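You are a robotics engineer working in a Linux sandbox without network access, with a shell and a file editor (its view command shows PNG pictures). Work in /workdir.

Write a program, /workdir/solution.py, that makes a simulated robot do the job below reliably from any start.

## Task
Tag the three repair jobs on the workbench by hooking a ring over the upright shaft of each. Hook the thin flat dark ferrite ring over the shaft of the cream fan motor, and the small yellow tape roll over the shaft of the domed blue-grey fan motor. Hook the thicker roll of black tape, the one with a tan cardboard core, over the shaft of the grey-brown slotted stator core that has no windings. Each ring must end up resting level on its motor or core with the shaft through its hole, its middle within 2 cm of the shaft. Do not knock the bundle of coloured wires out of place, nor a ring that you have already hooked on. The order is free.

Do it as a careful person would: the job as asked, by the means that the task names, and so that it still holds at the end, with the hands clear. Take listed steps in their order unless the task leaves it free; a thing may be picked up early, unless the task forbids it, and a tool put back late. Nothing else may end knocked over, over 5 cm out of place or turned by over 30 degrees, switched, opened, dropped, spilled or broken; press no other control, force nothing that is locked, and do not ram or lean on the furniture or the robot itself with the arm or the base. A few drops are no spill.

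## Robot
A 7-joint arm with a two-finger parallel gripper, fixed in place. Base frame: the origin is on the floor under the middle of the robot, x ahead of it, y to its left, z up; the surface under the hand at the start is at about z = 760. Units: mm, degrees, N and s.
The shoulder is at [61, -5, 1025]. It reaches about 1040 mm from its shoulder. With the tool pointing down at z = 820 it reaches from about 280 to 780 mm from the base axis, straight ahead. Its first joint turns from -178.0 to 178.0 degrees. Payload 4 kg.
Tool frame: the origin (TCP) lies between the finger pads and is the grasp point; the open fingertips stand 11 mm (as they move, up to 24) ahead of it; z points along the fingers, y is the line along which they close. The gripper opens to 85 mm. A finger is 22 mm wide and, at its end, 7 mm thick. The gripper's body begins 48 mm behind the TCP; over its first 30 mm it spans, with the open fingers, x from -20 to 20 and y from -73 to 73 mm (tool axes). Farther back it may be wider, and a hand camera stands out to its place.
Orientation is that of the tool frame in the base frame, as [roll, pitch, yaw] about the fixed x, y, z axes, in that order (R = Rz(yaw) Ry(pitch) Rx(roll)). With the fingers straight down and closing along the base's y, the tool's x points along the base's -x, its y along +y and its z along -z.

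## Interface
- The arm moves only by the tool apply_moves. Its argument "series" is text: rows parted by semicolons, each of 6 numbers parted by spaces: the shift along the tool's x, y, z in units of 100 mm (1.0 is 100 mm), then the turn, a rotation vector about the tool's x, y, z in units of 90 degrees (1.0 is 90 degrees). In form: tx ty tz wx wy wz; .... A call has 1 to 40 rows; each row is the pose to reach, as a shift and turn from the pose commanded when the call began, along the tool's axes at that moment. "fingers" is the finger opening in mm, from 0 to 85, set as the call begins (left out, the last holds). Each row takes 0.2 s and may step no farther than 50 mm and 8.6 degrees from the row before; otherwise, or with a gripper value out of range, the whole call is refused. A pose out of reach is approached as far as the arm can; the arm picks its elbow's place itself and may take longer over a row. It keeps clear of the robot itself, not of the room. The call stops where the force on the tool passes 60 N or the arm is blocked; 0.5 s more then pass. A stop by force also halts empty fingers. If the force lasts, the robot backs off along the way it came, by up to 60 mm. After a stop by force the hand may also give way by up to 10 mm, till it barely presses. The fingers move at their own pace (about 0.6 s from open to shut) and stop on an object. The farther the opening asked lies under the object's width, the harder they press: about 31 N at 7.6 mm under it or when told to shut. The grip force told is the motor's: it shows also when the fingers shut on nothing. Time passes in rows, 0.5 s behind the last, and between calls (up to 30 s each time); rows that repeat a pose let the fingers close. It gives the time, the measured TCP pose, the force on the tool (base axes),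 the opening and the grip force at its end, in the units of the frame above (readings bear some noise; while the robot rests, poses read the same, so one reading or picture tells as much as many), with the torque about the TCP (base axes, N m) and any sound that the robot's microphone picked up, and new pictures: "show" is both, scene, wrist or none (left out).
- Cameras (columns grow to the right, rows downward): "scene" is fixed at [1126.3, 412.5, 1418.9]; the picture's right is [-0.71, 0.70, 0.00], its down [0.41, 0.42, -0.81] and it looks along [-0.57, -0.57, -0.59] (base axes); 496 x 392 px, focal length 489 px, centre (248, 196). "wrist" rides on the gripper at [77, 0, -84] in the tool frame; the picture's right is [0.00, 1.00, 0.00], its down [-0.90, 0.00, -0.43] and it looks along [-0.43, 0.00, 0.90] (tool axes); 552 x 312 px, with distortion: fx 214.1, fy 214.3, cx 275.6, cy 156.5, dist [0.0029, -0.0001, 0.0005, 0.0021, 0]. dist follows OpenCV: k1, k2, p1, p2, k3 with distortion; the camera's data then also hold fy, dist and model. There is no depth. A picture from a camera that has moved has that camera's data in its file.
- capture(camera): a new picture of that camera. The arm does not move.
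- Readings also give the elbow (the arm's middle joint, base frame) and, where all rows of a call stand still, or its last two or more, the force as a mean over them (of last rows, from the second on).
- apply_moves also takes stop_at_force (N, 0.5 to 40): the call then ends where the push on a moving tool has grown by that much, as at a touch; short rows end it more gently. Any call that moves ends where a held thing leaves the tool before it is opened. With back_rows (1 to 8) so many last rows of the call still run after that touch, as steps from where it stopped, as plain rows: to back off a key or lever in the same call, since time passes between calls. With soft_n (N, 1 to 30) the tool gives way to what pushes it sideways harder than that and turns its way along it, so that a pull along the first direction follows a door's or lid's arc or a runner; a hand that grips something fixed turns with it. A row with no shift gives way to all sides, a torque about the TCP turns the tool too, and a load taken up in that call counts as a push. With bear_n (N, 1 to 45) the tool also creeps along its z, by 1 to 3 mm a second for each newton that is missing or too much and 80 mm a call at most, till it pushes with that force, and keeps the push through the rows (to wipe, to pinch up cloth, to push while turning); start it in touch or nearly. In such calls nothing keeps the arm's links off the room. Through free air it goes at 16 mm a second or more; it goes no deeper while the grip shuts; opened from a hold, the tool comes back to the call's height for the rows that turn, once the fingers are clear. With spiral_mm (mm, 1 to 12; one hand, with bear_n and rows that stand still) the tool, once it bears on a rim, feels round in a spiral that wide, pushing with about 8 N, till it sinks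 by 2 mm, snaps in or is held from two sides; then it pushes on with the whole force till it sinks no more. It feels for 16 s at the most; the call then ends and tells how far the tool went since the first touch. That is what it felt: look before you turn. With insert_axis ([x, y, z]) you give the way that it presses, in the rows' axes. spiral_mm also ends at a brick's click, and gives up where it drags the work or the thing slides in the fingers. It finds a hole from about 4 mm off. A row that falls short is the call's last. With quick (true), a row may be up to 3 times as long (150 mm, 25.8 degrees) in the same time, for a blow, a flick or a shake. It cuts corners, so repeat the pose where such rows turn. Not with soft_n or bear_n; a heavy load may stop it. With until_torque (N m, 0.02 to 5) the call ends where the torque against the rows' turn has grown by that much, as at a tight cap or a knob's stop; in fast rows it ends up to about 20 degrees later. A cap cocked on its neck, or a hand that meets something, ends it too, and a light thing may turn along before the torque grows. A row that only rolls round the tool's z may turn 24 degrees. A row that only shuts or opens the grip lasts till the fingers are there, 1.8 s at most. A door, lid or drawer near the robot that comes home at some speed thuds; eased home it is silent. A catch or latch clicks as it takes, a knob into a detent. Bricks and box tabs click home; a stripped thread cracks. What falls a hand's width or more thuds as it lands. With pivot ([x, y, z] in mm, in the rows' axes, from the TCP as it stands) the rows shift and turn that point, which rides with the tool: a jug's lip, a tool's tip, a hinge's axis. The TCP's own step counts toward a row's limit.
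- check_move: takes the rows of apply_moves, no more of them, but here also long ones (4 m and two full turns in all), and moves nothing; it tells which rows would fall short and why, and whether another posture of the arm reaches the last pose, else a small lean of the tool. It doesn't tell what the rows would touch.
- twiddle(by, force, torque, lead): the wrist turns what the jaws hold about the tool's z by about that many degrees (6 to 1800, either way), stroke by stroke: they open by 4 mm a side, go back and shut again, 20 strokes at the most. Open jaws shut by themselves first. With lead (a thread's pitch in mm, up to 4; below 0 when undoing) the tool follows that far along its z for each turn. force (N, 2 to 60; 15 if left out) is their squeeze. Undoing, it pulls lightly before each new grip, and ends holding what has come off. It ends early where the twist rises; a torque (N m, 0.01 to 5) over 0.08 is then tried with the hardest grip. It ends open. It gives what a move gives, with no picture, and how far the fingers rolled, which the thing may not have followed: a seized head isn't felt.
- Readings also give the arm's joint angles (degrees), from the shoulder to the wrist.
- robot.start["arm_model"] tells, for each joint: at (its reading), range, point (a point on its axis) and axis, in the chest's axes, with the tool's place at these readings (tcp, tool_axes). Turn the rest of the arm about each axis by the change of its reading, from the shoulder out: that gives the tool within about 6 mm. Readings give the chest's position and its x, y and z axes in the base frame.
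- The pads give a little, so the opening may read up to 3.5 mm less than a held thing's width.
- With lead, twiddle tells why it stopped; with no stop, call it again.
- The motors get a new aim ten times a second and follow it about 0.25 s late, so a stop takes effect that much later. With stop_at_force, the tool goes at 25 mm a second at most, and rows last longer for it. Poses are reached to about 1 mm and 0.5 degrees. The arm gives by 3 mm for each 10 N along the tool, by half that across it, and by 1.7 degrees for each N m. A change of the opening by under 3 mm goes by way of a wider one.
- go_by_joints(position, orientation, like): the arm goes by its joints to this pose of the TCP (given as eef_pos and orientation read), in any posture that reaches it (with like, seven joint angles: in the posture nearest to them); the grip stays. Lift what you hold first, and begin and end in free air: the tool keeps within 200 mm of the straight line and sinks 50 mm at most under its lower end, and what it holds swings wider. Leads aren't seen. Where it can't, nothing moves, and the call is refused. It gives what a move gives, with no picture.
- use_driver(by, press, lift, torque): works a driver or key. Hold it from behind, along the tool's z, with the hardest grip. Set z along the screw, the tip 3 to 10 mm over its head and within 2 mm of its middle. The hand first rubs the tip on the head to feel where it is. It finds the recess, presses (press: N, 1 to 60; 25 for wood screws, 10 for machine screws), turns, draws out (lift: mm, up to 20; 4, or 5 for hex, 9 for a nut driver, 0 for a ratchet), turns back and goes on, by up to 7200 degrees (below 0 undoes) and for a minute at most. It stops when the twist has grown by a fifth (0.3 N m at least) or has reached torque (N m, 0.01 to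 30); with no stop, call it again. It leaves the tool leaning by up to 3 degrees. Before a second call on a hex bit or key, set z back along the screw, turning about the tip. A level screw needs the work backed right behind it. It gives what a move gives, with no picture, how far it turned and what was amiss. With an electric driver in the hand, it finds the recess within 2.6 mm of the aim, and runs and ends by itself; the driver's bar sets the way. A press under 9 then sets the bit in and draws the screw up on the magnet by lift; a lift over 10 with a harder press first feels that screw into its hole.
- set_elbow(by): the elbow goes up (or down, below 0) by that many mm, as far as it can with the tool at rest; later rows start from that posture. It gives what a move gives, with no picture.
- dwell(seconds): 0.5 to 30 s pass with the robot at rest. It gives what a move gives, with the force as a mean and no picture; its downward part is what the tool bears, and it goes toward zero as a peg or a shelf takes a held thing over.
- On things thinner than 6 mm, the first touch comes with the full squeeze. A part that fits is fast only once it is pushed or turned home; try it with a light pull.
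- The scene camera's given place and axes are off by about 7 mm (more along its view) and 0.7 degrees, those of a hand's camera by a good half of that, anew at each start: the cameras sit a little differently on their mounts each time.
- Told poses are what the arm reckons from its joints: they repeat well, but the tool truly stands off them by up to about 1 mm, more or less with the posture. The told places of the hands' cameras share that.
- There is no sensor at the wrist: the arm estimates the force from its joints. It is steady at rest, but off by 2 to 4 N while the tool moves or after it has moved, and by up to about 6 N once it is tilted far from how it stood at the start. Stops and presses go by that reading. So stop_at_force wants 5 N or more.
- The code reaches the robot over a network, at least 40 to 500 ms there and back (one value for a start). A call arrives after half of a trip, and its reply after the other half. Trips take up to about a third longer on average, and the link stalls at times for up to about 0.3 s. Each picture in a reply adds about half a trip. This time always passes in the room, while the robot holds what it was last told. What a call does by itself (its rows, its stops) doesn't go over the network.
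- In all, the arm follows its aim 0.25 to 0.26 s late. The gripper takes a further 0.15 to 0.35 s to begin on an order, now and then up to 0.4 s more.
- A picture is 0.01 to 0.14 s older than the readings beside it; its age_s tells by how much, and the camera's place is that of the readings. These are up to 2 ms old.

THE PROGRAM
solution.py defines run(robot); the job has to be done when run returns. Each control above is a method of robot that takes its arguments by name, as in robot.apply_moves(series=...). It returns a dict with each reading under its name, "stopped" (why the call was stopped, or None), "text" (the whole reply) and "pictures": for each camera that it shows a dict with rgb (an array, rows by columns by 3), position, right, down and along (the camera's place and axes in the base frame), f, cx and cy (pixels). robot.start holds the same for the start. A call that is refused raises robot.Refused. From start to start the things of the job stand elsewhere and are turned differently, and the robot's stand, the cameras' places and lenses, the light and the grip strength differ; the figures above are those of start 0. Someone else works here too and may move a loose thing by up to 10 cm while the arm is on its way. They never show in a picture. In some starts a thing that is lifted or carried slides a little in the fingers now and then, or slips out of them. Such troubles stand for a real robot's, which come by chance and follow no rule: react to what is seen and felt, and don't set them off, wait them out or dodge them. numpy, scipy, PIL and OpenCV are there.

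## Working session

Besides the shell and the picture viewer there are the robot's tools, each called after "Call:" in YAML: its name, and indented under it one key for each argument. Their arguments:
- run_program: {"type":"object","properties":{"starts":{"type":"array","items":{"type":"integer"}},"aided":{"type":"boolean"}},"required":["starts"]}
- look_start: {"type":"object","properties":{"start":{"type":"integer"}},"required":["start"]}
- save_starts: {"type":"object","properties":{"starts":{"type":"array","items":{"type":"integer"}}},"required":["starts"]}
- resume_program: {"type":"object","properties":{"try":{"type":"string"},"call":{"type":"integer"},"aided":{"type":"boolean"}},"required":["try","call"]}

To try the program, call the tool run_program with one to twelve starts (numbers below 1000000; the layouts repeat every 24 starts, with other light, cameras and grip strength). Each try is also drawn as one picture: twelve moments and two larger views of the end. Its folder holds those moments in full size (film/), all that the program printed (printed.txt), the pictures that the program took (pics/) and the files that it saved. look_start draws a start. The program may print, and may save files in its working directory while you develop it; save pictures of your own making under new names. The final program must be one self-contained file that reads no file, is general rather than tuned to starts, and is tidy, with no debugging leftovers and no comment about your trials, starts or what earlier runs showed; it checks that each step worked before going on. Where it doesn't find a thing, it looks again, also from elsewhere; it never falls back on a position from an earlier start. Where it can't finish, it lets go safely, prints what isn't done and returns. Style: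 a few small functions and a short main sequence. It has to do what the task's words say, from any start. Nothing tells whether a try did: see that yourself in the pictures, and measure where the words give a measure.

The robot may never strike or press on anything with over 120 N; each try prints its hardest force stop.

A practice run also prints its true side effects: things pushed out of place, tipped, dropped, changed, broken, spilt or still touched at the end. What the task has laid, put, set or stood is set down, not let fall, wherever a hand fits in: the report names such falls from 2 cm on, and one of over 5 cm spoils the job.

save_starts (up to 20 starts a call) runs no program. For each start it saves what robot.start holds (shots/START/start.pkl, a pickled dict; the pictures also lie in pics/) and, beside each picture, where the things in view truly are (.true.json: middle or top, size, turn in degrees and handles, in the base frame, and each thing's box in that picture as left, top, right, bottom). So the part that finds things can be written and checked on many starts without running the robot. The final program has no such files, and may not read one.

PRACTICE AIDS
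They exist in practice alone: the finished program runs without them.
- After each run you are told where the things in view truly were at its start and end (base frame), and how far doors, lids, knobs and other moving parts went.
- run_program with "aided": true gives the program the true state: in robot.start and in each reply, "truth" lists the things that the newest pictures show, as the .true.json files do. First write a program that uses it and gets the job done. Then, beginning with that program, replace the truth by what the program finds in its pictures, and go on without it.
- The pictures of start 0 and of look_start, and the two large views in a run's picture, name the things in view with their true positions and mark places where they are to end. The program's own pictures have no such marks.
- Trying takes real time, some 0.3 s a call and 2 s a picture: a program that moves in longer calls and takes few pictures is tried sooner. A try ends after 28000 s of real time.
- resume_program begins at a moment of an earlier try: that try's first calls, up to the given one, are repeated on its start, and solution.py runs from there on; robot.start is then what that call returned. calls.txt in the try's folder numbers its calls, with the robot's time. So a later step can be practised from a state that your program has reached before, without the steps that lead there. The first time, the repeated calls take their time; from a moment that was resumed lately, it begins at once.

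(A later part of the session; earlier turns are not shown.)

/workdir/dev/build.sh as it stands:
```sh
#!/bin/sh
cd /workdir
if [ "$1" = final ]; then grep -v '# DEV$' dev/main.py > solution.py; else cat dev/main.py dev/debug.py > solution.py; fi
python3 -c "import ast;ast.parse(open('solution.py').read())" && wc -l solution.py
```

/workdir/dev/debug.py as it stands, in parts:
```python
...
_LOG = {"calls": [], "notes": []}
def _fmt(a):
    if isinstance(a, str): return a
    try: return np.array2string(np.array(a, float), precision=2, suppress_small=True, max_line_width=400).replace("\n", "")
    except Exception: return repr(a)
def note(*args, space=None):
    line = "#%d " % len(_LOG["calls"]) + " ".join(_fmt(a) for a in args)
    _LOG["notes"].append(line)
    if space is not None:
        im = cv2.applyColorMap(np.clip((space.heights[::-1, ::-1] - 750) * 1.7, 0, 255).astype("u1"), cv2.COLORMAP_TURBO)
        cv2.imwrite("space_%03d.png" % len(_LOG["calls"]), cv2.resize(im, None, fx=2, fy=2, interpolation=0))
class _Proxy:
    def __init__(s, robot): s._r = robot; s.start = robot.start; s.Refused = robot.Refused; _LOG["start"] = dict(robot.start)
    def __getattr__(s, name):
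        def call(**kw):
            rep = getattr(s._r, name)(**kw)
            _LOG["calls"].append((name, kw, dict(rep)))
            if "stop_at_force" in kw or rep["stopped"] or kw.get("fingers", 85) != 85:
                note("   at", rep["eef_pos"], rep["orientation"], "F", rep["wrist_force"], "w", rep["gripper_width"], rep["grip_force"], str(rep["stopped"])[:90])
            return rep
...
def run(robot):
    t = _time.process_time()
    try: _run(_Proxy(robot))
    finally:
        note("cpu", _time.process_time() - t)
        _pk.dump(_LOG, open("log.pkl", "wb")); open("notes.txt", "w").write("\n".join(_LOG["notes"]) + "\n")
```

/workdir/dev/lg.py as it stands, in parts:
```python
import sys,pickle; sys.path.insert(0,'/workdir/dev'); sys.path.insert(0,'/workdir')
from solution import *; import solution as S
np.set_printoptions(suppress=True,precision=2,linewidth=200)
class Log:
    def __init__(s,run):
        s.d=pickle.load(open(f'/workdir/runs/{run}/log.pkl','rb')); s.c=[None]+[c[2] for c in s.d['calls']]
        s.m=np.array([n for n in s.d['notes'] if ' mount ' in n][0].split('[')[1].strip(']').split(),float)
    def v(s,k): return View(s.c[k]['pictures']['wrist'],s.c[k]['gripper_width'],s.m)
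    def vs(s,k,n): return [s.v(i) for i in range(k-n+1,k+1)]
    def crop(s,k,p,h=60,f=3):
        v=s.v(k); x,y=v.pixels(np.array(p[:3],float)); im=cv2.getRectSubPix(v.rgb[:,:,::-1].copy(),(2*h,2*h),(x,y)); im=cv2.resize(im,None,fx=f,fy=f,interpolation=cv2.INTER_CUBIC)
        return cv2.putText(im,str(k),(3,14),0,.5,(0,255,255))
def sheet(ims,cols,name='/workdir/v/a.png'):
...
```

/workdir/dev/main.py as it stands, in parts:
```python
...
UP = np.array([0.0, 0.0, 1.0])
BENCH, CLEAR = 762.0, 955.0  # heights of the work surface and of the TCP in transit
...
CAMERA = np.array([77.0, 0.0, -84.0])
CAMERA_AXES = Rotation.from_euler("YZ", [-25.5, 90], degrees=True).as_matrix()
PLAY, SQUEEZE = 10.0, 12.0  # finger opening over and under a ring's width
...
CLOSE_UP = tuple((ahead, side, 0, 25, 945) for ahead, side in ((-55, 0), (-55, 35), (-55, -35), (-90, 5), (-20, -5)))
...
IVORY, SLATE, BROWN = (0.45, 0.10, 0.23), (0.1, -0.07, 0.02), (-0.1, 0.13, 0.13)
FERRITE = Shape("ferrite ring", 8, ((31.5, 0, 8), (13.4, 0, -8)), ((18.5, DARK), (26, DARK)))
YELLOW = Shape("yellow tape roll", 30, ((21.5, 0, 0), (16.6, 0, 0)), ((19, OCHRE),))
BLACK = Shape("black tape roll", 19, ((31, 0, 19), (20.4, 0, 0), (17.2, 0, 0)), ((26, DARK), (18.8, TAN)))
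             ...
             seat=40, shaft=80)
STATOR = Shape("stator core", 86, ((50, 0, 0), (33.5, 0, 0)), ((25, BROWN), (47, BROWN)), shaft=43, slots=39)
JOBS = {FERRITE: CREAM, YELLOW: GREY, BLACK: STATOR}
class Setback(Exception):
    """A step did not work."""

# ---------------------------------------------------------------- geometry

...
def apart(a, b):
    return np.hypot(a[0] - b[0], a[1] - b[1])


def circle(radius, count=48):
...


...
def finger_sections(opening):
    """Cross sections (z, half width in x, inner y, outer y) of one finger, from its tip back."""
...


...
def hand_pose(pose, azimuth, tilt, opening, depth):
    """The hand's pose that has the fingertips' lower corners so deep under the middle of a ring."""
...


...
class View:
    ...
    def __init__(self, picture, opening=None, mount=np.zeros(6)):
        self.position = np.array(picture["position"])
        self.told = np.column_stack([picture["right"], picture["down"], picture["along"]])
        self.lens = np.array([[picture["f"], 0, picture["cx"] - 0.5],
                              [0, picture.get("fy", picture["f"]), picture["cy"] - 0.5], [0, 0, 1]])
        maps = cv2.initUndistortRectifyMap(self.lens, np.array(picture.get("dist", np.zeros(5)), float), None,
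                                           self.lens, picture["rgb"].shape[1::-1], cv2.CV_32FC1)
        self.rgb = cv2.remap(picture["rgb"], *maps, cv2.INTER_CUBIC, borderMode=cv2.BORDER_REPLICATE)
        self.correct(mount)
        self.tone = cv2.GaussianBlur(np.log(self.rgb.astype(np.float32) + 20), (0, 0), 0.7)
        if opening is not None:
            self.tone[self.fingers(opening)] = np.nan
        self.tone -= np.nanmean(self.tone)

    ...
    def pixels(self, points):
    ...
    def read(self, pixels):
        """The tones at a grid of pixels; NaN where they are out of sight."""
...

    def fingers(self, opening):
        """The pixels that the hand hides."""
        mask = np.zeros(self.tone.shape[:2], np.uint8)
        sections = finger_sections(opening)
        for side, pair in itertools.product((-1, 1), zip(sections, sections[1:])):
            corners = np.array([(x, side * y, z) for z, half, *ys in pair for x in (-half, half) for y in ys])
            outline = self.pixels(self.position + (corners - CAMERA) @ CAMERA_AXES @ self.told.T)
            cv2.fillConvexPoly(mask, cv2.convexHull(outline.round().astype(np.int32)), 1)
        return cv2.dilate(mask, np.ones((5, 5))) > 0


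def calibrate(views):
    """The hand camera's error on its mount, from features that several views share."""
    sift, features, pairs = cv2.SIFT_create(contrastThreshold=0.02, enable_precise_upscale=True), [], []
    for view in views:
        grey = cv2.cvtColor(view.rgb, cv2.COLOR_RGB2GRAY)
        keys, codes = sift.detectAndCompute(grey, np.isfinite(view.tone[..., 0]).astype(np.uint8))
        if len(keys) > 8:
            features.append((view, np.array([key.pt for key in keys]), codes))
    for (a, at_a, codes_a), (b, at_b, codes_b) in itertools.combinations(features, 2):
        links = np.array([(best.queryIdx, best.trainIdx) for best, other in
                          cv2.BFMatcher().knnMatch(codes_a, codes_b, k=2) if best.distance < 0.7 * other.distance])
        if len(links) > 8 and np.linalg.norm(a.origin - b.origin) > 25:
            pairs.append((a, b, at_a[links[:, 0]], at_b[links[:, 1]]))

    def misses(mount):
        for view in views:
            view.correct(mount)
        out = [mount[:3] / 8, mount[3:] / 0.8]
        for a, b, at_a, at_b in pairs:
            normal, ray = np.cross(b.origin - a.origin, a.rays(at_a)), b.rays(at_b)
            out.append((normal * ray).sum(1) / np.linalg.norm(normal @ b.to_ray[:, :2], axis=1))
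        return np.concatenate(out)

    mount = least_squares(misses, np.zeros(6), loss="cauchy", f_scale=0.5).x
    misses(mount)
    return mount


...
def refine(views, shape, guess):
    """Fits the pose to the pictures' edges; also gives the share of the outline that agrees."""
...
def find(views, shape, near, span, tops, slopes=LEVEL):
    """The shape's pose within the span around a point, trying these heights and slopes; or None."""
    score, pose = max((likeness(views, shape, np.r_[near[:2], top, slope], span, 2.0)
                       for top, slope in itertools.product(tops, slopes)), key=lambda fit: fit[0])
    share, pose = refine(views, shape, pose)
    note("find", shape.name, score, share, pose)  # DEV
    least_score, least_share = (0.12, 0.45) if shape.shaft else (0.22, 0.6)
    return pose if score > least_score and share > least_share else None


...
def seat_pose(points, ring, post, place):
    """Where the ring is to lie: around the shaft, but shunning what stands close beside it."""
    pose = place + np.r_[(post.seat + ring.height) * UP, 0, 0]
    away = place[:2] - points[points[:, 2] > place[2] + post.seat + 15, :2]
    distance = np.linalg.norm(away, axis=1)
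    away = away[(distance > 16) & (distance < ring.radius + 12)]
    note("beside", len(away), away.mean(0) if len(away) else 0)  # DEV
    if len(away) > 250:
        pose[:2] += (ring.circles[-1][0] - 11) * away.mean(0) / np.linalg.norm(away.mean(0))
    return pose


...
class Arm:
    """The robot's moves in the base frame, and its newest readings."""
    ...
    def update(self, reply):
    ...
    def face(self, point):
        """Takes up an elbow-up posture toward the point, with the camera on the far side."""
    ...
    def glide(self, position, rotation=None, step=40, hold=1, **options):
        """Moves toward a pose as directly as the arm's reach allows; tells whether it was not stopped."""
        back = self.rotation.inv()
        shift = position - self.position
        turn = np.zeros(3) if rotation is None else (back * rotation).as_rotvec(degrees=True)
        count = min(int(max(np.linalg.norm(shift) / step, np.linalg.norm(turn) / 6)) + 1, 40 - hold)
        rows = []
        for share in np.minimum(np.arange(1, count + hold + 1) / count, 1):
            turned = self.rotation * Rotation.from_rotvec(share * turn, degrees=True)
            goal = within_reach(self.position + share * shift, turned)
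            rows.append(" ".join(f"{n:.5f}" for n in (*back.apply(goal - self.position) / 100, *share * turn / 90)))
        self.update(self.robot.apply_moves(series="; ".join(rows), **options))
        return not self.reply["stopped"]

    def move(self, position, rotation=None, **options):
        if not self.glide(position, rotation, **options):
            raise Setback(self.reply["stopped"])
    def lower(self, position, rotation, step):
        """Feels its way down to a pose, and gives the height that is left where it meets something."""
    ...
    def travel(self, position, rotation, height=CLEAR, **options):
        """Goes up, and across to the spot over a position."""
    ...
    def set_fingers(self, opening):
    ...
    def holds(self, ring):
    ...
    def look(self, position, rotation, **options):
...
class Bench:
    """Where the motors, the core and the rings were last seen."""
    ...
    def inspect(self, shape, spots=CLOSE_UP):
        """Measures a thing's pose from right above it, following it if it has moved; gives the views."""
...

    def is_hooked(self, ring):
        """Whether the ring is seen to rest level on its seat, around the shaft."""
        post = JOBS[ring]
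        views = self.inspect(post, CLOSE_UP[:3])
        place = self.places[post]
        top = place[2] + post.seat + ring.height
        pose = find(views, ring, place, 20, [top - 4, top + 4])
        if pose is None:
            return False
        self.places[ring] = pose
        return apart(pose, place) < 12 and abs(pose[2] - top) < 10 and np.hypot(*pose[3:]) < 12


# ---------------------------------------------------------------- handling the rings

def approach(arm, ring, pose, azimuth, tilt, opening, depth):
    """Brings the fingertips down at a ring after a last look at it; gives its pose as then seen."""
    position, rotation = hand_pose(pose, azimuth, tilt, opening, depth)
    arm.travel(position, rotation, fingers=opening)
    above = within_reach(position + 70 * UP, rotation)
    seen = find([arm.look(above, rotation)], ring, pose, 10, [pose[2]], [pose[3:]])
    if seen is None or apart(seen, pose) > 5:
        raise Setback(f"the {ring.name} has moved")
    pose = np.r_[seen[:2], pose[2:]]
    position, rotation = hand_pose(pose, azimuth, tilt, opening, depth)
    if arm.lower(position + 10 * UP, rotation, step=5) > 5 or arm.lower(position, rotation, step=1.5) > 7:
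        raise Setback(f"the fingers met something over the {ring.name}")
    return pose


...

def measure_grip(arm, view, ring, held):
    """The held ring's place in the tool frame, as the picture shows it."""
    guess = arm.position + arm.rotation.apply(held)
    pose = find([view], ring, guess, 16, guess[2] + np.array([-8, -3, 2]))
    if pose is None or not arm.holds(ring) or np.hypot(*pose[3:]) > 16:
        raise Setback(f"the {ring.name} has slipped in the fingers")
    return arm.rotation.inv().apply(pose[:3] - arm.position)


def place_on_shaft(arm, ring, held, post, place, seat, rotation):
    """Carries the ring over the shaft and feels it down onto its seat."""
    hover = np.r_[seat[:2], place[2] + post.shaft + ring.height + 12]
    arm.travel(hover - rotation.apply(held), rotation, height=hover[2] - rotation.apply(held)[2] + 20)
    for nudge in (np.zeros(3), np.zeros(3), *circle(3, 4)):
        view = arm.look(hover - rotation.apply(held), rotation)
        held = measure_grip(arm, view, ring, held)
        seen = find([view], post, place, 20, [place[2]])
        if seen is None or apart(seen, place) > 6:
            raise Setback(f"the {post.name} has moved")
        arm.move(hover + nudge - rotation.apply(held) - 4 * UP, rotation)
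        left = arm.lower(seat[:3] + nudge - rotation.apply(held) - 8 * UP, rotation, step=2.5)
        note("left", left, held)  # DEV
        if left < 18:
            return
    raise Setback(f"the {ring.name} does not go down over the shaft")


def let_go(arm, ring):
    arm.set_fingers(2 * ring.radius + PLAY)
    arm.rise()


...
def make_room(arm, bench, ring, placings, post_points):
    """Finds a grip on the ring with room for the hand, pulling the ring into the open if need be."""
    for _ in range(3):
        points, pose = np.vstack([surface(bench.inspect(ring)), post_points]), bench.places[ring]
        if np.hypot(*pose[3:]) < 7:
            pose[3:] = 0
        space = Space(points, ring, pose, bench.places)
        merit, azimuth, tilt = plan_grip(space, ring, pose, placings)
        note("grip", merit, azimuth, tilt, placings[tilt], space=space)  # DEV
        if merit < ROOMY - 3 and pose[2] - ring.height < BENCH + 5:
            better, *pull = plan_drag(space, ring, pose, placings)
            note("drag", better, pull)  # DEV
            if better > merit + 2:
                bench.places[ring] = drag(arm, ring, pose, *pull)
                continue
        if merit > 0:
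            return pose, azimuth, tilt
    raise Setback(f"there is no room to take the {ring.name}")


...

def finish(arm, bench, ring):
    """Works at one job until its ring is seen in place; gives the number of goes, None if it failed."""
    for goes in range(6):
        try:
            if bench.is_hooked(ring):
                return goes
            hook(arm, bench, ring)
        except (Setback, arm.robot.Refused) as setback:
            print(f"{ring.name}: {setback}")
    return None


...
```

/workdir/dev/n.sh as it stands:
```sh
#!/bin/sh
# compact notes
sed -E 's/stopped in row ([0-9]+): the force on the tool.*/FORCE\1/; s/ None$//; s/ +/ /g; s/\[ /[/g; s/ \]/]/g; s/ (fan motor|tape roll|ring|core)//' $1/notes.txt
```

```bash
cd /workdir; python3 - <<'E'
s=open('dev/main.py').read()
def rep(a,b):
    global s
    assert s.count(a)==1,(a,s.count(a)); s=s.replace(a,b)
def cut(a,b,new):
    global s
    i=s.index(a); j=s.index(b,i) if b else len(s); s=s[:i]+new+s[j:]
rep('((50, 0, 0), (33.5, 0, 0)), ((25, BROWN), (47, BROWN)), shaft=43, slots=39)','((50, 0, 0),), ((33, BROWN), (47.5, BROWN)), shaft=43, slots=43)')
rep('''            self.tone[self.fingers(opening)] = np.nan
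''','''            self.hide_fingers(opening)
''')
cut('    def fingers(self, opening):','def calibrate','''    def hide(self, points):
        """Blanks out what the hull of these points covers."""
        mask = np.zeros(self.tone.shape[:2], np.uint8)
        cv2.fillConvexPoly(mask, cv2.convexHull(self.pixels(points).round().astype(np.int32)), 1)
        self.tone[cv2.dilate(mask, np.ones((5, 5))) > 0] = np.nan

    def hide_fingers(self, opening):
        sections = finger_sections(opening)
        for side, pair in itertools.product((-1, 1), zip(sections, sections[1:])):
            corners = np.array([(x, side * y, z) for z, half, *ys in pair for x in (-half, half) for y in ys])
            self.hide(self.position + (corners - CAMERA) @ CAMERA_AXES @ self.told.T)


''')
rep('''    least_score, least_share = (0.12, 0.45) if shape.shaft else (0.22, 0.6)
    return pose if score > least_score and share > least_share else None''','''    return pose if score > 0.14 and share > 0.5 else None''')
rep("pose[:2] += (ring.circles[-1][0] - 11) * away","pose[:2] += 4 * away")
rep("if np.hypot(*pose[3:]) < 7:","if np.hypot(*pose[3:]) < 10:")
cut('    def is_hooked(self, ring):','# ------','''    def is_hooked(self, ring):
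        """Whether the ring is seen to rest level on its seat, around the shaft."""
        post = JOBS[ring]
        if {ring, post} <= self.places.keys() and apart(self.places[ring], self.places[post]) > 60:
            return False
        views, place = self.inspect(post, CLOSE_UP[1:3]), self.places[post]
        top = place[2] + post.seat + ring.height
        pose = find(views, ring, place, 20, [top - 4, top + 4])
        if pose is None:
            return False
        self.places[ring] = pose
        return apart(pose, place) < 12 and abs(pose[2] - top) < 8 and np.hypot(*pose[3:]) < 12


''')
rep('''    arm.travel(position, rotation, fingers=opening)
''','''    arm.travel(position, rotation, fingers=2 * ring.radius + PLAY)
''')
rep('''    position, rotation = hand_pose(pose, azimuth, tilt, opening, depth)
    if arm.lower(''','''    position, rotation = hand_pose(pose, azimuth, tilt, opening, depth)
    arm.set_fingers(opening)
    if arm.lower(''')
cut('def measure_grip','def let_go','''def sight(arm, view, ring, held, post, place):
    """From one picture: the held ring's place in the tool frame, and how far the post is off its place."""
    guess = arm.position + arm.rotation.apply(held)
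    pose = find([view], ring, guess, 16, guess[2] + np.array([-8, -3, 2]))
    if pose is None or np.hypot(*pose[3:]) > 16:
        raise Setback(f"the {ring.name} has slipped in the fingers")
    view.hide(pose[:3] + np.vstack([circle(ring.radius + 1), circle(ring.radius + 1) - ring.height * UP]))
    share, seen = refine([view], post, place)
    note("sight", share, seen)  # DEV
    if share < 0.42 or apart(seen, place) > 5:
        raise Setback(f"the {post.name} has moved")
    return arm.rotation.inv().apply(pose[:3] - arm.position), np.r_[(seen - place)[:2], 0]


def feel_down(arm, ring, position, rotation):
    """Lowers the held ring to its seat, trying a little to the side wherever it catches."""
    for nudge in (np.zeros(3), *circle(1.5, 4), *circle(3, 6)):
        arm.move(np.r_[(position + nudge)[:2], arm.position[2] + 4], rotation)
        left = arm.lower(position + nudge - 8 * UP, rotation, step=2.5) - 8
        note("left", left, nudge)  # DEV
        if not arm.holds(ring):
            raise Setback(f"the {ring.name} has slipped from the fingers")
        if left < 7:
            return
    raise Setback(f"the {ring.name} does not go down over the shaft")


def put_on_shaft(arm, ring, held, post, place, seat, rotation):
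    """Carries the ring over the shaft, takes aim and sets it on its seat."""
    hover = np.r_[seat[:2], place[2] + post.shaft + ring.height + 12] - rotation.apply(held)
    arm.travel(hover, rotation, height=hover[2] + 20)
    held, error = sight(arm, arm.look(hover, rotation), ring, held, post, place)
    feel_down(arm, ring, seat[:3] + error - rotation.apply(held), rotation)


''')
rep("place_on_shaft(arm, ring, held","put_on_shaft(arm, ring, held")
cut('def finish(',None,'''def attempt(step, *arguments):
    """The step's result, or False after a setback."""
    try:
        return step(*arguments)
    except Setback as setback:
        print(f"Setback: {setback}")
        return False


def run(robot):
    arm = Arm(robot)
    bench = Bench(arm)
    arm.face(bench.middle)
    undone = list(JOBS)
    for _ in range(3):
        for ring in undone:
            for _ in range(4):
                attempt(hook, arm, bench, ring)
                if attempt(bench.is_hooked, ring):
                    break
        undone = [ring for ring in reversed(JOBS) if not attempt(bench.is_hooked, ring)]
        if not undone:
            break
    arm.glide(np.r_[arm.position[:2], CLEAR + 100])
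    for ring in undone:
        print(f"Not done: the {ring.name} is not on the {JOBS[ring].name}.")
''')
rep('''        self.update(self.robot.apply_moves(series="; ".join(rows), **options))
''','''        try:
            self.update(self.robot.apply_moves(series="; ".join(rows), **options))
        except self.robot.Refused as refusal:
            raise Setback(refusal) from refusal
''')
open('dev/main.py','w').write(s)
d=open('dev/debug.py').read()
d=d.replace('''            rep = getattr(s._r, name)(**kw)
''','''            if sum(bool(c[2].get("pictures")) for c in _LOG["calls"]) > 150: raise RuntimeError("picture budget")
            rep = getattr(s._r, name)(**kw)
''')
d=d.replace('''or kw.get("fingers", 85) != 85:''','''or abs(rep["gripper_width"] - s._w) > 3 and rep["gripper_width"] < 84:''').replace("s._r = robot;","s._r = robot; s._w = 85;").replace("            return rep\n","            s._w = rep[\"gripper_width\"]\n            return rep\n")
d=d.replace('note("cpu",','note("cpu", sum(bool(c[2].get("pictures")) for c in _LOG["calls"]), _time.time() - w,').replace("t = _time.process_time()\n","t = _time.process_time(); w = _time.time()\n")
open('dev/debug.py','w').write(d)
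E
sh dev/build.sh; cat > dev/t10.py <<'E'
import sys; sys.path.insert(0,'dev')
from lg import *
L=Log('008_start23'); M=Log('008_start0')
class A: pass
for G,k,ring,held,place in ((M,30,FERRITE,(-5,0,15),(828.6,-247,815)),(M,210,BLACK,(-4,0,9),(640.5,100,848)),(L,107,FERRITE,(-5,0,15),(777.8,53.6,815)),(L,136,YELLOW,(-2,0,15),(751.6,219.5,814.5))):
    a=A(); Arm.update(a,G.c[k])
    for d in (0,8,20,50):
        try: r=sight(a,G.v(k),ring,np.array(held,float),JOBS[ring],np.r_[place,0,0]+[d,d/2,0,0,0])
        except Setback as e: r=e
        print(d,S._LOG['notes'][-1],r)
E
python3 dev/t10.py
```

```text
739 solution.py
0 #0 sight 0.84 [ 828.54 -246.96  814.58    0.      0.  ] (array([-4.17, -0.06, 13.09]), array([-0.06,  0.04,  0.  ]))
8 #0 sight 0.4 [ 837.64 -241.64  812.83   -0.      0.  ] the cream fan motor has moved
20 #0 sight 0.35 [ 853.05 -237.8   811.96   -0.      0.  ] the cream fan motor has moved
50 #0 sight 0.34 [ 881.92 -219.87  807.97    0.      0.  ] the cream fan motor has moved
0 #0 sight 0.9 [640.38  99.84 847.67   0.     0.  ] (array([-4.36,  0.01,  8.98]), array([-0.12, -0.16,  0.  ]))
8 #0 sight 0.3 [647.69 103.81 839.12  -0.     0.  ] the stator core has moved
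20 #0 sight 0.17 [659.13 112.73 835.4    0.     0.  ] the stator core has moved
50 #0 sight 0.26 [690.97 126.08 844.77  -0.    -0.  ] the stator core has moved
0 #0 sight 0.73 [777.94  53.78 814.23   0.    -0.  ] (array([-5.71,  0.45, 16.07]), array([0.14, 0.18, 0.  ]))
8 #0 sight 0.24 [783.27  57.13 815.07   0.     0.  ] the cream fan motor has moved
20 #0 sight 0.29 [800.91  63.64 812.15   0.    -0.  ] the cream fan motor has moved
50 #0 sight 0.28 [827.66  76.79 818.92   0.    -0.  ] the cream fan motor has moved
0 #0 sight 0.75 [750.76 219.33 813.71   0.     0.  ] (array([-1.87,  0.43, 15.49]), array([-0.84, -0.17,  0.  ]))
8 #0 sight 0.32 [761.42 223.08 814.02  -0.     0.  ] the blue-grey fan motor has moved
20 #0 sight 0.28 [772.65 229.45 811.41  -0.     0.  ] the blue-grey fan motor has moved
50 #0 sight 0.26 [802.31 243.75 817.07  -0.     0.  ] the blue-grey fan motor has moved
```

```bash
cd /workdir; sed -i 's/if share < 0.42 or apart/if share < 0.5 or apart/' dev/main.py; sh dev/build.sh
```

```text
739 solution.py
```

Call:
run_program:
  starts: [14,1,5,23]

```text
start 14: the program ran to its end; ended at 280 s after 106 calls; force stops 0; side effects: none; picture: runs/009_start14/film.png
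truly, at the start (base frame, mm): ferrite ring middle [290.0, -755.0, 767.0], turned 0.0 degrees; cream fan motor middle [3.0, -778.0, 809.0], turned 0.0 degrees; yellow tape roll middle [236.0, -860.0, 788.0], turned 0.0 degrees; grey fan motor middle [169.0, -752.0, 809.0], turned 0.0 degrees; insulating tape middle [171.0, -567.0, 772.0], turned 169.0 degrees; bare stator core middle [350.0, -590.0, 830.0], turned 0.0 degrees; lead wire bundle middle [88.0, -798.0, 816.0], turned -72.0 degrees; green motor cover middle [-125.0, -575.0, 778.0], turned 0.0 degrees; grey motor cover middle [5.0, -603.0, 778.0], turned 0.0 degrees
truly, at the end (base frame, mm): ferrite ring middle [3.0, -778.0, 869.0], turned -86.0 degrees; cream fan motor middle [3.0, -778.0, 809.0], turned 0.0 degrees; yellow tape roll middle [172.0, -750.0, 871.0], turned -75.0 degrees; grey fan motor middle [169.0, -752.0, 809.0], turned 0.0 degrees; insulating tape middle [351.0, -587.0, 857.0], turned -171.0 degrees; bare stator core middle [351.0, -587.0, 830.0], turned -12.0 degrees; lead wire bundle middle [88.0, -798.0, 816.0], turned -72.0 degrees; cream motor shaft middle [3.0, -778.0, 868.0], turned to 0.4 degrees (shut 0.0, open 360.0); grey motor shaft middle [154.0, -760.0, 870.0], turned to -0.4 degrees (shut 0.0, open 360.0); grey motor cover middle [5.0, -603.0, 778.0], turned 0.0 degrees; white polybag middle [-151.0, -679.0, 770.0], its own corners [[-183.0, -739.0, 763.0], [-85.0, -724.0, 773.0], [-100.0, -610.0, 773.0], [-221.0, -637.0, 768.0]], 80% lying open; cardboard sheet middle [73.0, -661.0, 762.0], turned 0.0 degrees; trade card middle [-2.0, -863.0, 760.0], turned 84.0 degrees; green motor cover middle [-125.0, -575.0, 778.0], turned 0.0 degrees; insulating film offcut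 middle [139.0, -830.0, 760.0], turned 0.0 degrees; taped mixer shell middle [-1.0, -970.0, 805.0], turned 0.0 degrees
truly, parts that move: grey motor shaft turns from 0 (shut) to 360 (open) degrees: 0.1 at the start, -0.6 to 0.1 on the way, -0.4 at the end; cream motor shaft turns from 0 (shut) to 360 (open) degrees: -0 at the start, -0.1 to 0.4 on the way, 0.4 at the end; green long-nose pliers handle turns from 2 (shut) to -22 (open) degrees: -0 at the start, -0 to -0 on the way, -0 at the end; paper press lever turns from 0 (shut) to 31 (open) degrees: -0 at the start, -0 to -0 on the way, -0 at the end; red wire stripper handle turns from 10 (shut) to -14 (open) degrees: 0 at the start, 0 to 0 on the way, 0 at the end; test board switch turns from 0 (shut) to 44 (open) degrees: -0 at the start, -0 to -0 on the way, -0 at the end

start 1: the program ran to its end; ended at 266 s after 116 calls; force stops 0; side effects: none; picture: runs/009_start1/film.png
truly, at the start (base frame, mm): ferrite ring middle [755.0, -109.0, 767.0], turned 90.0 degrees; cream fan motor middle [778.0, -397.0, 809.0], turned 90.0 degrees; yellow tape roll middle [860.0, -164.0, 788.0], turned 90.0 degrees; grey fan motor middle [752.0, -231.0, 809.0], turned 90.0 degrees; insulating tape middle [548.0, -262.0, 772.0], turned 71.0 degrees; bare stator core middle [590.0, -50.0, 830.0], turned 90.0 degrees; lead wire bundle middle [798.0, -312.0, 816.0], turned 18.0 degrees; clear light bulb middle [520.0, 345.0, 871.0], turned 90.0 degrees; test board switch middle [521.0, 245.0, 816.0], turned to -0.0 degrees (shut 0.0, open 44.0); blue screw tray middle [505.0, 135.0, 771.0], turned 90.0 degrees; wooden stator holder middle [630.0, 135.0, 785.0], turned 90.0 degrees;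 wooden stator holder middle [590.0, -50.0, 788.0], turned 90.0 degrees
truly, at the end (base frame, mm): ferrite ring middle [778.0, -397.0, 869.0], turned 147.0 degrees; cream fan motor middle [778.0, -397.0, 809.0], turned 90.0 degrees; yellow tape roll middle [750.0, -227.0, 871.0], turned 0.0 degrees; grey fan motor middle [752.0, -230.0, 809.0], turned 90.0 degrees; insulating tape middle [590.0, -50.0, 857.0], turned 66.0 degrees; bare stator core middle [590.0, -50.0, 830.0], turned 90.0 degrees; lead wire bundle middle [799.0, -311.0, 816.0], turned 18.0 degrees; cream motor shaft middle [778.0, -397.0, 868.0], turned to 0.1 degrees (shut 0.0, open 360.0); grey motor shaft middle [760.0, -246.0, 870.0], turned to -0.5 degrees (shut 0.0, open 360.0); grey motor cover middle [603.0, -395.0, 778.0], turned 90.0 degrees; cardboard sheet middle [661.0, -327.0, 762.0], turned 90.0 degrees; white polybag middle [679.0, -550.0, 770.0], its own corners [[739.0, -583.0, 763.0], [724.0, -484.0, 773.0], [610.0, -500.0, 773.0], [637.0, -620.0, 768.0]], 80% lying open; trade card middle [863.0, -401.0, 760.0], turned 174.0 degrees; green motor cover middle [575.0, -525.0, 778.0], turned 90.0 degrees; insulating film offcut middle [830.0, -261.0, 760.0], turned 90.0 degrees; taped mixer shell middle [970.0, -401.0, 805.0], turned 90.0 degrees
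truly, parts that move: test board switch turns from 0 (shut) to 44 (open) degrees: -0 at the start, -0 to -0 on the way, -0 at the end; grey motor shaft turns from 0 (shut) to 360 (open) degrees: 0.1 at the start, -0.5 to 0.3 on the way, -0.5 at the end; cream motor shaft turns from 0 (shut) to 360 (open) degrees: -0 at the start, -0 to 0.1 on the way, 0.1 at the end; green long-nose pliers handle turns from 2 (shut) to -22 (open) degrees: -0 at the start, -0.1 to -0 on the way, -0.1 at the end; paper press lever turns from 0 (shut) to 31 (open) degrees: -0 at the start, -0 to -0 on the way, -0 at the end; red wire stripper handle turns from 10 (shut) to -14 (open) degrees: 0 at the start, 0 to 0 on the way, 0 at the end; fan stand spindle turns from 0 (shut) to 360 (open) degrees: -0 at the start, -0 to -0 on the way, -0 at the end
Setback: the fingers missed the black tape roll

start 5: the program ran to its end; ended at 217 s after 93 calls; force stops 0; side effects: none; picture: runs/009_start5/film.png
truly, at the start (base frame, mm): ferrite ring middle [755.0, 291.0, 767.0], turned 90.0 degrees; cream fan motor middle [778.0, 3.0, 809.0], turned 90.0 degrees; yellow tape roll middle [860.0, 236.0, 788.0], turned 90.0 degrees; grey fan motor middle [752.0, 169.0, 809.0], turned 90.0 degrees; insulating tape middle [600.0, 234.0, 773.0], turned 98.0 degrees; bare stator core middle [590.0, 350.0, 830.0], turned 90.0 degrees; lead wire bundle middle [798.0, 88.0, 816.0], turned 18.0 degrees; wooden stator holder middle [590.0, 350.0, 788.0], turned 90.0 degrees; grey motor cover middle [603.0, 5.0, 778.0], turned 90.0 degrees; grey motor shaft middle [760.0, 154.0, 870.0], turned to 0.1 degrees (shut 0.0, open 360.0); cardboard sheet middle [661.0, 73.0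, 762.0], turned 90.0 degrees; blue screw tray middle [505.0, 535.0, 771.0], turned 90.0 degrees
truly, at the end (base frame, mm): ferrite ring middle [778.0, 3.0, 869.0], turned -2.0 degrees; cream fan motor middle [778.0, 3.0, 809.0], turned 90.0 degrees; yellow tape roll middle [750.0, 173.0, 871.0], turned -2.0 degrees; grey fan motor middle [752.0, 169.0, 809.0], turned 90.0 degrees; insulating tape middle [590.0, 349.0, 857.0], turned 93.0 degrees; bare stator core middle [590.0, 350.0, 830.0], turned 90.0 degrees; lead wire bundle middle [799.0, 88.0, 816.0], turned 19.0 degrees; cream motor shaft middle [778.0, 3.0, 868.0], turned to -0.1 degrees (shut 0.0, open 360.0); grey motor shaft middle [760.0, 154.0, 870.0], turned to -0.9 degrees (shut 0.0, open 360.0); grey motor cover middle [603.0, 5.0, 778.0], turned 90.0 degrees; white polybag middle [679.0, -150.0, 770.0], its own corners [[739.0, -183.0, 763.0], [724.0, -84.0, 773.0], [610.0, -100.0, 773.0], [637.0, -221.0, 768.0]], 80% lying open; cardboard sheet middle [661.0, 73.0, 762.0], turned 90.0 degrees; trade card middle [863.0, -1.0, 760.0], turned 174.0 degrees; green motor cover middle [575.0, -125.0, 778.0], turned 90.0 degrees; taped mixer shell middle [970.0, -1.0, 805.0], turned 90.0 degrees; insulating film offcut middle [830.0, 139.0, 760.0], turned 90.0 degrees
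truly, parts that move: grey motor shaft turns from 0 (shut) to 360 (open) degrees: 0.1 at the start, -0.9 to 0.2 on the way, -0.9 at the end; cream motor shaft turns from 0 (shut) to 360 (open) degrees: -0 at the start, -0.1 to 0.1 on the way, -0.1 at the end; green long-nose pliers handle turns from 2 (shut) to -22 (open) degrees: -0 at the start, -0 to -0 on the way, -0 at the end; paper press lever turns from 0 (shut) to 31 (open) degrees: -0 at the start, -0 to -0 on the way, -0 at the end; red wire stripper handle turns from 10 (shut) to -14 (open) degrees: 0 at the start, 0 to 0 on the way, 0 at the end; test board switch turns from 0 (shut) to 44 (open) degrees: -0 at the start, -0 to -0 on the way, -0 at the end; fan stand spindle turns from 0 (shut) to 360 (open) degrees: -0 at the start, -0 to -0 on the way, -0 at the end

start 23: the program ran to its end; ended at 315 s after 129 calls; force stops 0; side effects: none; picture: runs/009_start23/film.png
truly, at the start (base frame, mm): ferrite ring middle [755.0, 341.0, 767.0], turned 90.0 degrees; cream fan motor middle [778.0, 53.0, 809.0], turned 90.0 degrees; yellow tape roll middle [860.0, 286.0, 788.0], turned 90.0 degrees; grey fan motor middle [752.0, 219.0, 809.0], turned 90.0 degrees; insulating tape middle [595.0, 205.0, 773.0], turned 45.0 degrees; bare stator core middle [590.0, 400.0, 830.0], turned 90.0 degrees; lead wire bundle middle [798.0, 138.0, 816.0], turned 18.0 degrees; wooden stator holder middle [590.0, 400.0, 788.0], turned 90.0 degrees; blue screw tray middle [505.0, 585.0, 771.0], turned 90.0 degrees
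truly, at the end (base frame, mm): ferrite ring middle [778.0, 53.0, 869.0], turned -1.0 degrees; cream fan motor middle [778.0, 53.0, 809.0], turned 90.0 degrees; yellow tape roll middle [751.0, 223.0, 871.0], turned 14.0 degrees; grey fan motor middle [752.0, 219.0, 809.0], turned 90.0 degrees; insulating tape middle [586.0, 402.0, 857.0], turned 143.0 degrees; bare stator core middle [586.0, 402.0, 830.0], turned 77.0 degrees; lead wire bundle middle [799.0, 139.0, 816.0], turned 19.0 degrees; cream motor shaft middle [778.0, 53.0, 868.0], turned to 0.5 degrees (shut 0.0, open 360.0); grey motor shaft middle [759.0, 204.0, 870.0], turned to -2.7 degrees (shut 0.0, open 360.0); grey motor cover middle [603.0, 55.0, 778.0], turned 90.0 degrees; white polybag middle [679.0, -100.0, 771.0], its own corners [[738.0, -132.0, 763.0], [724.0, -35.0, 773.0], [611.0, -50.0, 773.0], [637.0, -170.0, 768.0]], 78% lying open; cardboard sheet middle [661.0, 123.0, 762.0], turned 90.0 degrees; trade card middle [863.0, 49.0, 760.0], turned 174.0 degrees; green motor cover middle [575.0, -75.0, 778.0], turned 90.0 degrees; taped mixer shell middle [970.0, 49.0, 805.0], turned 90.0 degrees; insulating film offcut middle [830.0, 189.0, 760.0], turned 90.0 degrees
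truly, parts that move: grey motor shaft turns from 0 (shut) to 360 (open) degrees: 0.1 at the start, -3.5 to 0.1 on the way, -2.7 at the end; cream motor shaft turns from 0 (shut) to 360 (open) degrees: -0 at the start, -0 to 0.5 on the way, 0.5 at the end; green long-nose pliers handle turns from 2 (shut) to -22 (open) degrees: -0 at the start, -0 to -0 on the way, 0 at the end; paper press lever turns from 0 (shut) to 31 (open) degrees: -0 at the start, -0 to -0 on the way, -0 at the end; red wire stripper handle turns from 10 (shut) to -14 (open) degrees: 0 at the start, 0 to 0 on the way, 0 at the end; test board switch turns from 0 (shut) to 44 (open) degrees: -0 at the start, -0 to -0 on the way, -0 at the end
Setback: the fingers missed the black tape roll
```

```bash
cd /workdir; sh dev/n.sh runs/009_start14 | cut -c1-150 | grep -v placings; for s in 1 23; do echo == $s; sh dev/n.sh runs/009_start$s | cut -c1-150 | grep -E "grip|drag|left|black|cpu| w (5[0-9]|6[0-9]|7[0-9])" | grep -vE "^#[0-9]{1,2} at" ; done; sh dev/n.sh runs/009_start5 | grep -E "grip|drag|left|cpu"
```

```text
#8 mount [-0.73 5.08 1.7 0.13 0.01 -0.59]
#8 find ferrite 0.57 0.92 [290.19 -755.57 770.58 0.47 0.17]
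#8 find yellow 0.62 1. [235.56 -860.73 802.06 -0.06 -1.7]
#8 find black 0.64 0.96 [170.87 -567.67 781.7 -0.66 -0.45]
#8 find cream 0.3 0.77 [3.01 -778.43 815.34 -0. 0.]
#8 find blue-grey 0.54 0.85 [168.85 -752.41 815.32 -0. 0.]
#8 find stator 0.41 0.88 [349.82 -590.49 847.49 -0. 0.]
#13 find cream 0.41 0.81 [3.05 -778.62 814.48 -0. -0.]
#13 beside 0. 0.
#18 find ferrite 0.6 0.97 [290.54 -755.9 771.71 4.25 0.99]
#18 grip -1.35 -73.04 20. [9.35 -94.18]
#18 drag 4.44 [-93.04 45.]
#19 at [291.6 -749.5 955.8] [179.4 -29.9 -92.8] F [0.2 -0.3 0.7] w 73.1 0.
#20 find ferrite 0.55 0.98 [290.58 -755.18 772.09 -3.43 0.72]
#21 at [291. -749. 864.1] [-179.8 -30.2 -93.2] F [0.5 1.8 0.9] w 0. 16.5
#22 at [291. -747.9 804.1] [-180. -29.8 -93.] F [-0.3 2.7 2.3] w 0. 16.3
#23 at [291.3 -748.9 793.6] [-179.8 -30.2 -93.1] F [-0.8 2.9 3.5] w 0. 15.8
#24 at [291.3 -701.6 796.1] [-179.6 -30. -93.1] F [-3. -3.5 3.2] w 0. 15.8
#31 find ferrite 0.64 0.99 [291.2 -715.56 771.58 4.68 0.83]
#31 grip 1.57 -7.09 20. [9.35 -94.18]
#31 drag -inf [0. 0.]
#32 at [287.9 -692.6 954.5] [-179.9 -20. -7.2] F [0.6 2.4 0.5] w 73.1 0.1
#33 find ferrite 0.62 0.92 [291.2 -714.69 771.36 0.5 -1.48]
#35 at [291.6 -714.7 788.8] [-179.9 -20.1 -7.2] F [0.5 1.8 0.3] w 73.1 0.
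#36 at [292.8 -715.1 781.4] [179.9 -20.1 -7.2] F [-0.4 3.5 3.3] w 73.4 0.5
#38 at [291.8 -715.3 784.4] [179.8 -19.8 -6.9] F [0.4 2.5 2.8] w 62.3 19.8
#41 find ferrite 0.46 0.92 [3.14 -778.31 910.36 -1.4 -2.88]
#41 sight 0.85 [2.89 -778.5 814.55 -0.01 -0.]
#43 at [2.7 -779.1 889.8] [180. -19.7 -94.3] F [-0.6 0.4 2.] w 62.3 20.3 FORCE21
#43 left 1.88 [0. 0. 0.]
#44 at [2.9 -780.2 889.8] [179.9 -19.7 -93.8] F [-1. 0.7 1.1] w 73.4 0.1
#47 find cream 0.31 0.71 [3.22 -778.66 814.19 -0.01 -0.01]
#47 find ferrite 0.63 0.85 [3.11 -778.59 870.86 -2.46 -0.22]
#52 find blue-grey 0.53 0.84 [169.1 -752.41 815.43 -0. 0.01]
#52 beside 1396. [19.8 6.15]
#57 find yellow 0.65 0.99 [235.6 -860.47 802.78 0.97 -1.56]
#57 grip 8.1 -68.47 30. [6.04 -141.45]
#58 at [229.3 -832.5 955.7] [-179.7 -30.2 -68.8] F [-0.5 1.7 2.3] w 53.3 0.
#59 find yellow 0.59 1. [235.29 -860.74 803.12 2.13 -3.85]
#61 at [233.1 -856. 823.5] [-179.6 -30. -68.4] F [0.4 1.2 1.9] w 53.3 0.1
#62 at [233.8 -855.6 813.5] [179.8 -30. -68.5] F [-0.3 1.7 1.8] w 53.3 0.
#64 at [233.5 -854.6 816.1] [179.9 -30. -68.6] F [0.2 2. 2.2] w 42.8 19.4
#67 find yellow 0.25 0.95 [171.76 -752.42 935.91 -0.39 -0.14]
#67 sight 0.88 [168.62 -752.32 815.34 -0. 0.01]
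#69 at [177.1 -746.8 904.6] [-179.8 -30.1 -141.6] F [-1.7 0.7 3.4] w 42.8 19.6 FORCE23
#69 left 4.8 [0. 0. 0.]
#70 at [178.3 -746.5 904.9] [-180. -29.6 -141.2] F [-1.9 -0.2 2.5] w 53.6 0.
#73 find blue-grey 0.48 0.86 [169.25 -752.45 815.25 -0. 0.01]
#73 find yellow 0.57 0.97 [173.02 -750.35 885.7 -0.66 1.48]
#78 find stator 0.42 0.85 [351. -587.82 847.7 -0. -0.]
#78 beside 0. 0.
#83 find black 0.73 0.99 [171.12 -567.59 781.27 -1.42 -0.53]
#83 grip 9.6 -78.92 15. [9.56 -63.66]
#84 at [172. -569.2 955.2] [-179.8 -15.1 -78.7] F [-0.9 0.8 0.5] w 72.4 0.1
#85 find black 0.69 0.97 [171.28 -567.5 781.69 -0.51 0.07]
#87 at [171. -569. 796.3] [-179.9 -14.8 -79.] F [-0.6 1.7 2.2] w 72.4 0.1
#88 at [171.6 -571. 786.8] [-179.9 -14.9 -79.1] F [-0.4 2.1 2.] w 72.4 0.1
#90 at [172.3 -569.6 790.1] [179.6 -14.9 -78.9] F [0.2 1.9 2.2] w 61.2 19.4
#93 find black 0.43 0.95 [350.78 -587.19 922.01 0.06 -0.09]
#93 sight 0.88 [350.84 -587.81 847.22 -0. -0.]
#95 at [352.2 -590.8 875.3] [179.6 -15.3 -63.6] F [-0.1 1.6 2.7] w 60.5 18.4 FORCE28
#95 left -0.09 [0. 0. 0.]
#96 at [351.8 -589.8 875.2] [179.6 -15.3 -63.5] F [-0.6 1.5 2.4] w 72.4 0.1
#99 find stator 0.36 0.93 [350.94 -587.77 847.43 -0. -0.]
#99 find black 0.59 0.95 [350.8 -587.65 866.3 0.16 -0.51]
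#101 find stator 0.36 0.93 [350.94 -587.74 847.28 -0. -0.]
#101 find black 0.59 0.94 [350.91 -587.62 866.15 0.2 0.39]
#103 find blue-grey 0.48 0.87 [169.16 -752.42 815.15 -0. 0.01]
#103 find yellow 0.57 0.98 [172.96 -750.33 885.66 -0.37 1.71]
#105 find cream 0.31 0.7 [3.06 -778.62 814.39 -0.01 -0.01]
#105 find ferrite 0.63 0.84 [3.11 -778.56 870.75 -2.48 1.]
#106 cpu 61. 374.85 31.36
== 1
#8 find black 0.64 0.99 [549.45 -261.92 781.66 0.2 -0.62]
#18 grip 8.3 -88.91 25. [9.1 -28.89]
#30 left 3.06 [0. 0. 0.]
#44 grip 8.66 28.41 25. [7.77 -63.18]
#56 left 6.84 [0. 0. 0.]
#70 find black 0.74 1. [549.21 -261.96 780.97 0.12 -1.82]
#70 grip 9.35 -53.17 15. [9.6 -5.34]
#72 find black 0.7 0.97 [549.23 -262.22 780.75 0.08 -0.18]
#88 find black 0.01 0.17 [526.11 -249.28 778.88 -1.59 -58.46]
#88 find black 0.69 1. [600.64 -179.54 781.17 0.1 -0.52]
#93 find black 0.76 1. [600.61 -179.45 781.33 0.15 -2.03]
#93 grip 8.68 -3.36 15. [9.6 -5.34]
#95 find black 0.68 0.99 [600.2 -179.34 781.13 0.03 -0.12]
#100 at [601.8 -179.8 790.6] [179.7 -14.8 -3.4] F [0.6 0.5 2.1] w 60.8 29.6
#103 find black 0.44 0.93 [591.81 -49.49 921.3 0.24 -0.8]
#105 at [592.3 -50.7 875.5] [179.8 -15.2 -5.3] F [-0.7 -0.5 1.8] w 60.8 29.1 FORCE27
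#105 left 0.42 [0. 0. 0.]
#106 at [592.3 -50.7 875.4] [179.8 -15.2 -5.3] F [-1.4 1.2 1.6] w 72.8 0.2
#109 find black 0.61 0.94 [590.72 -50.14 866.27 0.26 -0.44]
#111 find black 0.62 0.96 [590.61 -50.29 866.28 -0.07 0.12]
#116 cpu 71. 362.54 38.09
== 23
#8 find black 0.69 0.94 [594.45 205.45 781.39 1.46 -2.11]
#18 grip -1.1 26.13 15. [9.6 4.28]
#18 drag 6.54 [-3.87 45.]
#31 grip 8.9 97.53 15. [9.6 4.28]
#43 left -1.53 [0. 0. 0.]
#57 grip 7.42 19.64 35. [6.46 -57.06]
#69 left 3.81 [0. 0. 0.]
#83 find black 0.76 0.97 [594.93 205.22 778.89 1.15 -2.79]
#83 grip 9.24 30.99 15. [9.6 37.38]
#85 find black 0.7 0.96 [594.67 205.03 780.74 0.43 0.51]
#101 find black 0. 0.08 [614.88 225.21 783.57 -7.36 -2.16]
#101 find black 0.74 0.92 [625.41 286.37 779.2 0.36 -0.31]
#106 find black 0.77 0.98 [625.07 285.79 779.33 1.55 -1.48]
#106 grip 8.46 -63.17 15. [9.6 37.36]
#107 at [626.7 283.5 955.] [-180. -14.9 -63.4] F [-1.1 0.1 0.8] w 72.3 0.1
#108 find black 0.69 0.93 [624.29 286.41 780.41 0.17 0.35]
#110 at [625.4 283.4 794.3] [180. -15. -62.9] F [-1.3 0. 1.1] w 72.3 0.1
#111 at [625.5 284.5 785.] [180. -15. -62.9] F [-0.8 0.1 0.7] w 72.3 0.1
#113 at [625. 285.6 788.8] [180. -15. -62.9] F [-0.2 0.5 0.3] w 60.1 38.6
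#116 find black 0.47 0.93 [586.5 401.65 923.53 -0.17 0.07]
#118 at [585.9 402. 873.4] [179.8 -15.1 37.4] F [-0.6 0. -0.5] w 60.1 38.9 FORCE29
#118 left 0.96 [0. 0. 0.]
#119 at [585.9 402.1 873.5] [179.8 -15.1 37.4] F [-0.3 -0.1 -1.3] w 71.9 0.
#122 find black 0.64 0.85 [586.16 401.46 864.94 0.65 0.64]
#124 find black 0.64 0.88 [585.81 401.5 865.29 0.23 -0.22]
#129 cpu 77. 434.16 41.47
#18 grip 7.49 92.57 20. [9.35 0.17]
#30 left 0.41 [0. 0. 0.]
#44 grip 8.59 31.33 30. [6.44 -61.03]
#56 left 1.78 [0. 0. 0.]
#70 grip 8.87 38.3 25. [9.1 33.34]
#82 left 0.73 [0. 0. 0.]
#93 cpu 55. 299. 26.52
```

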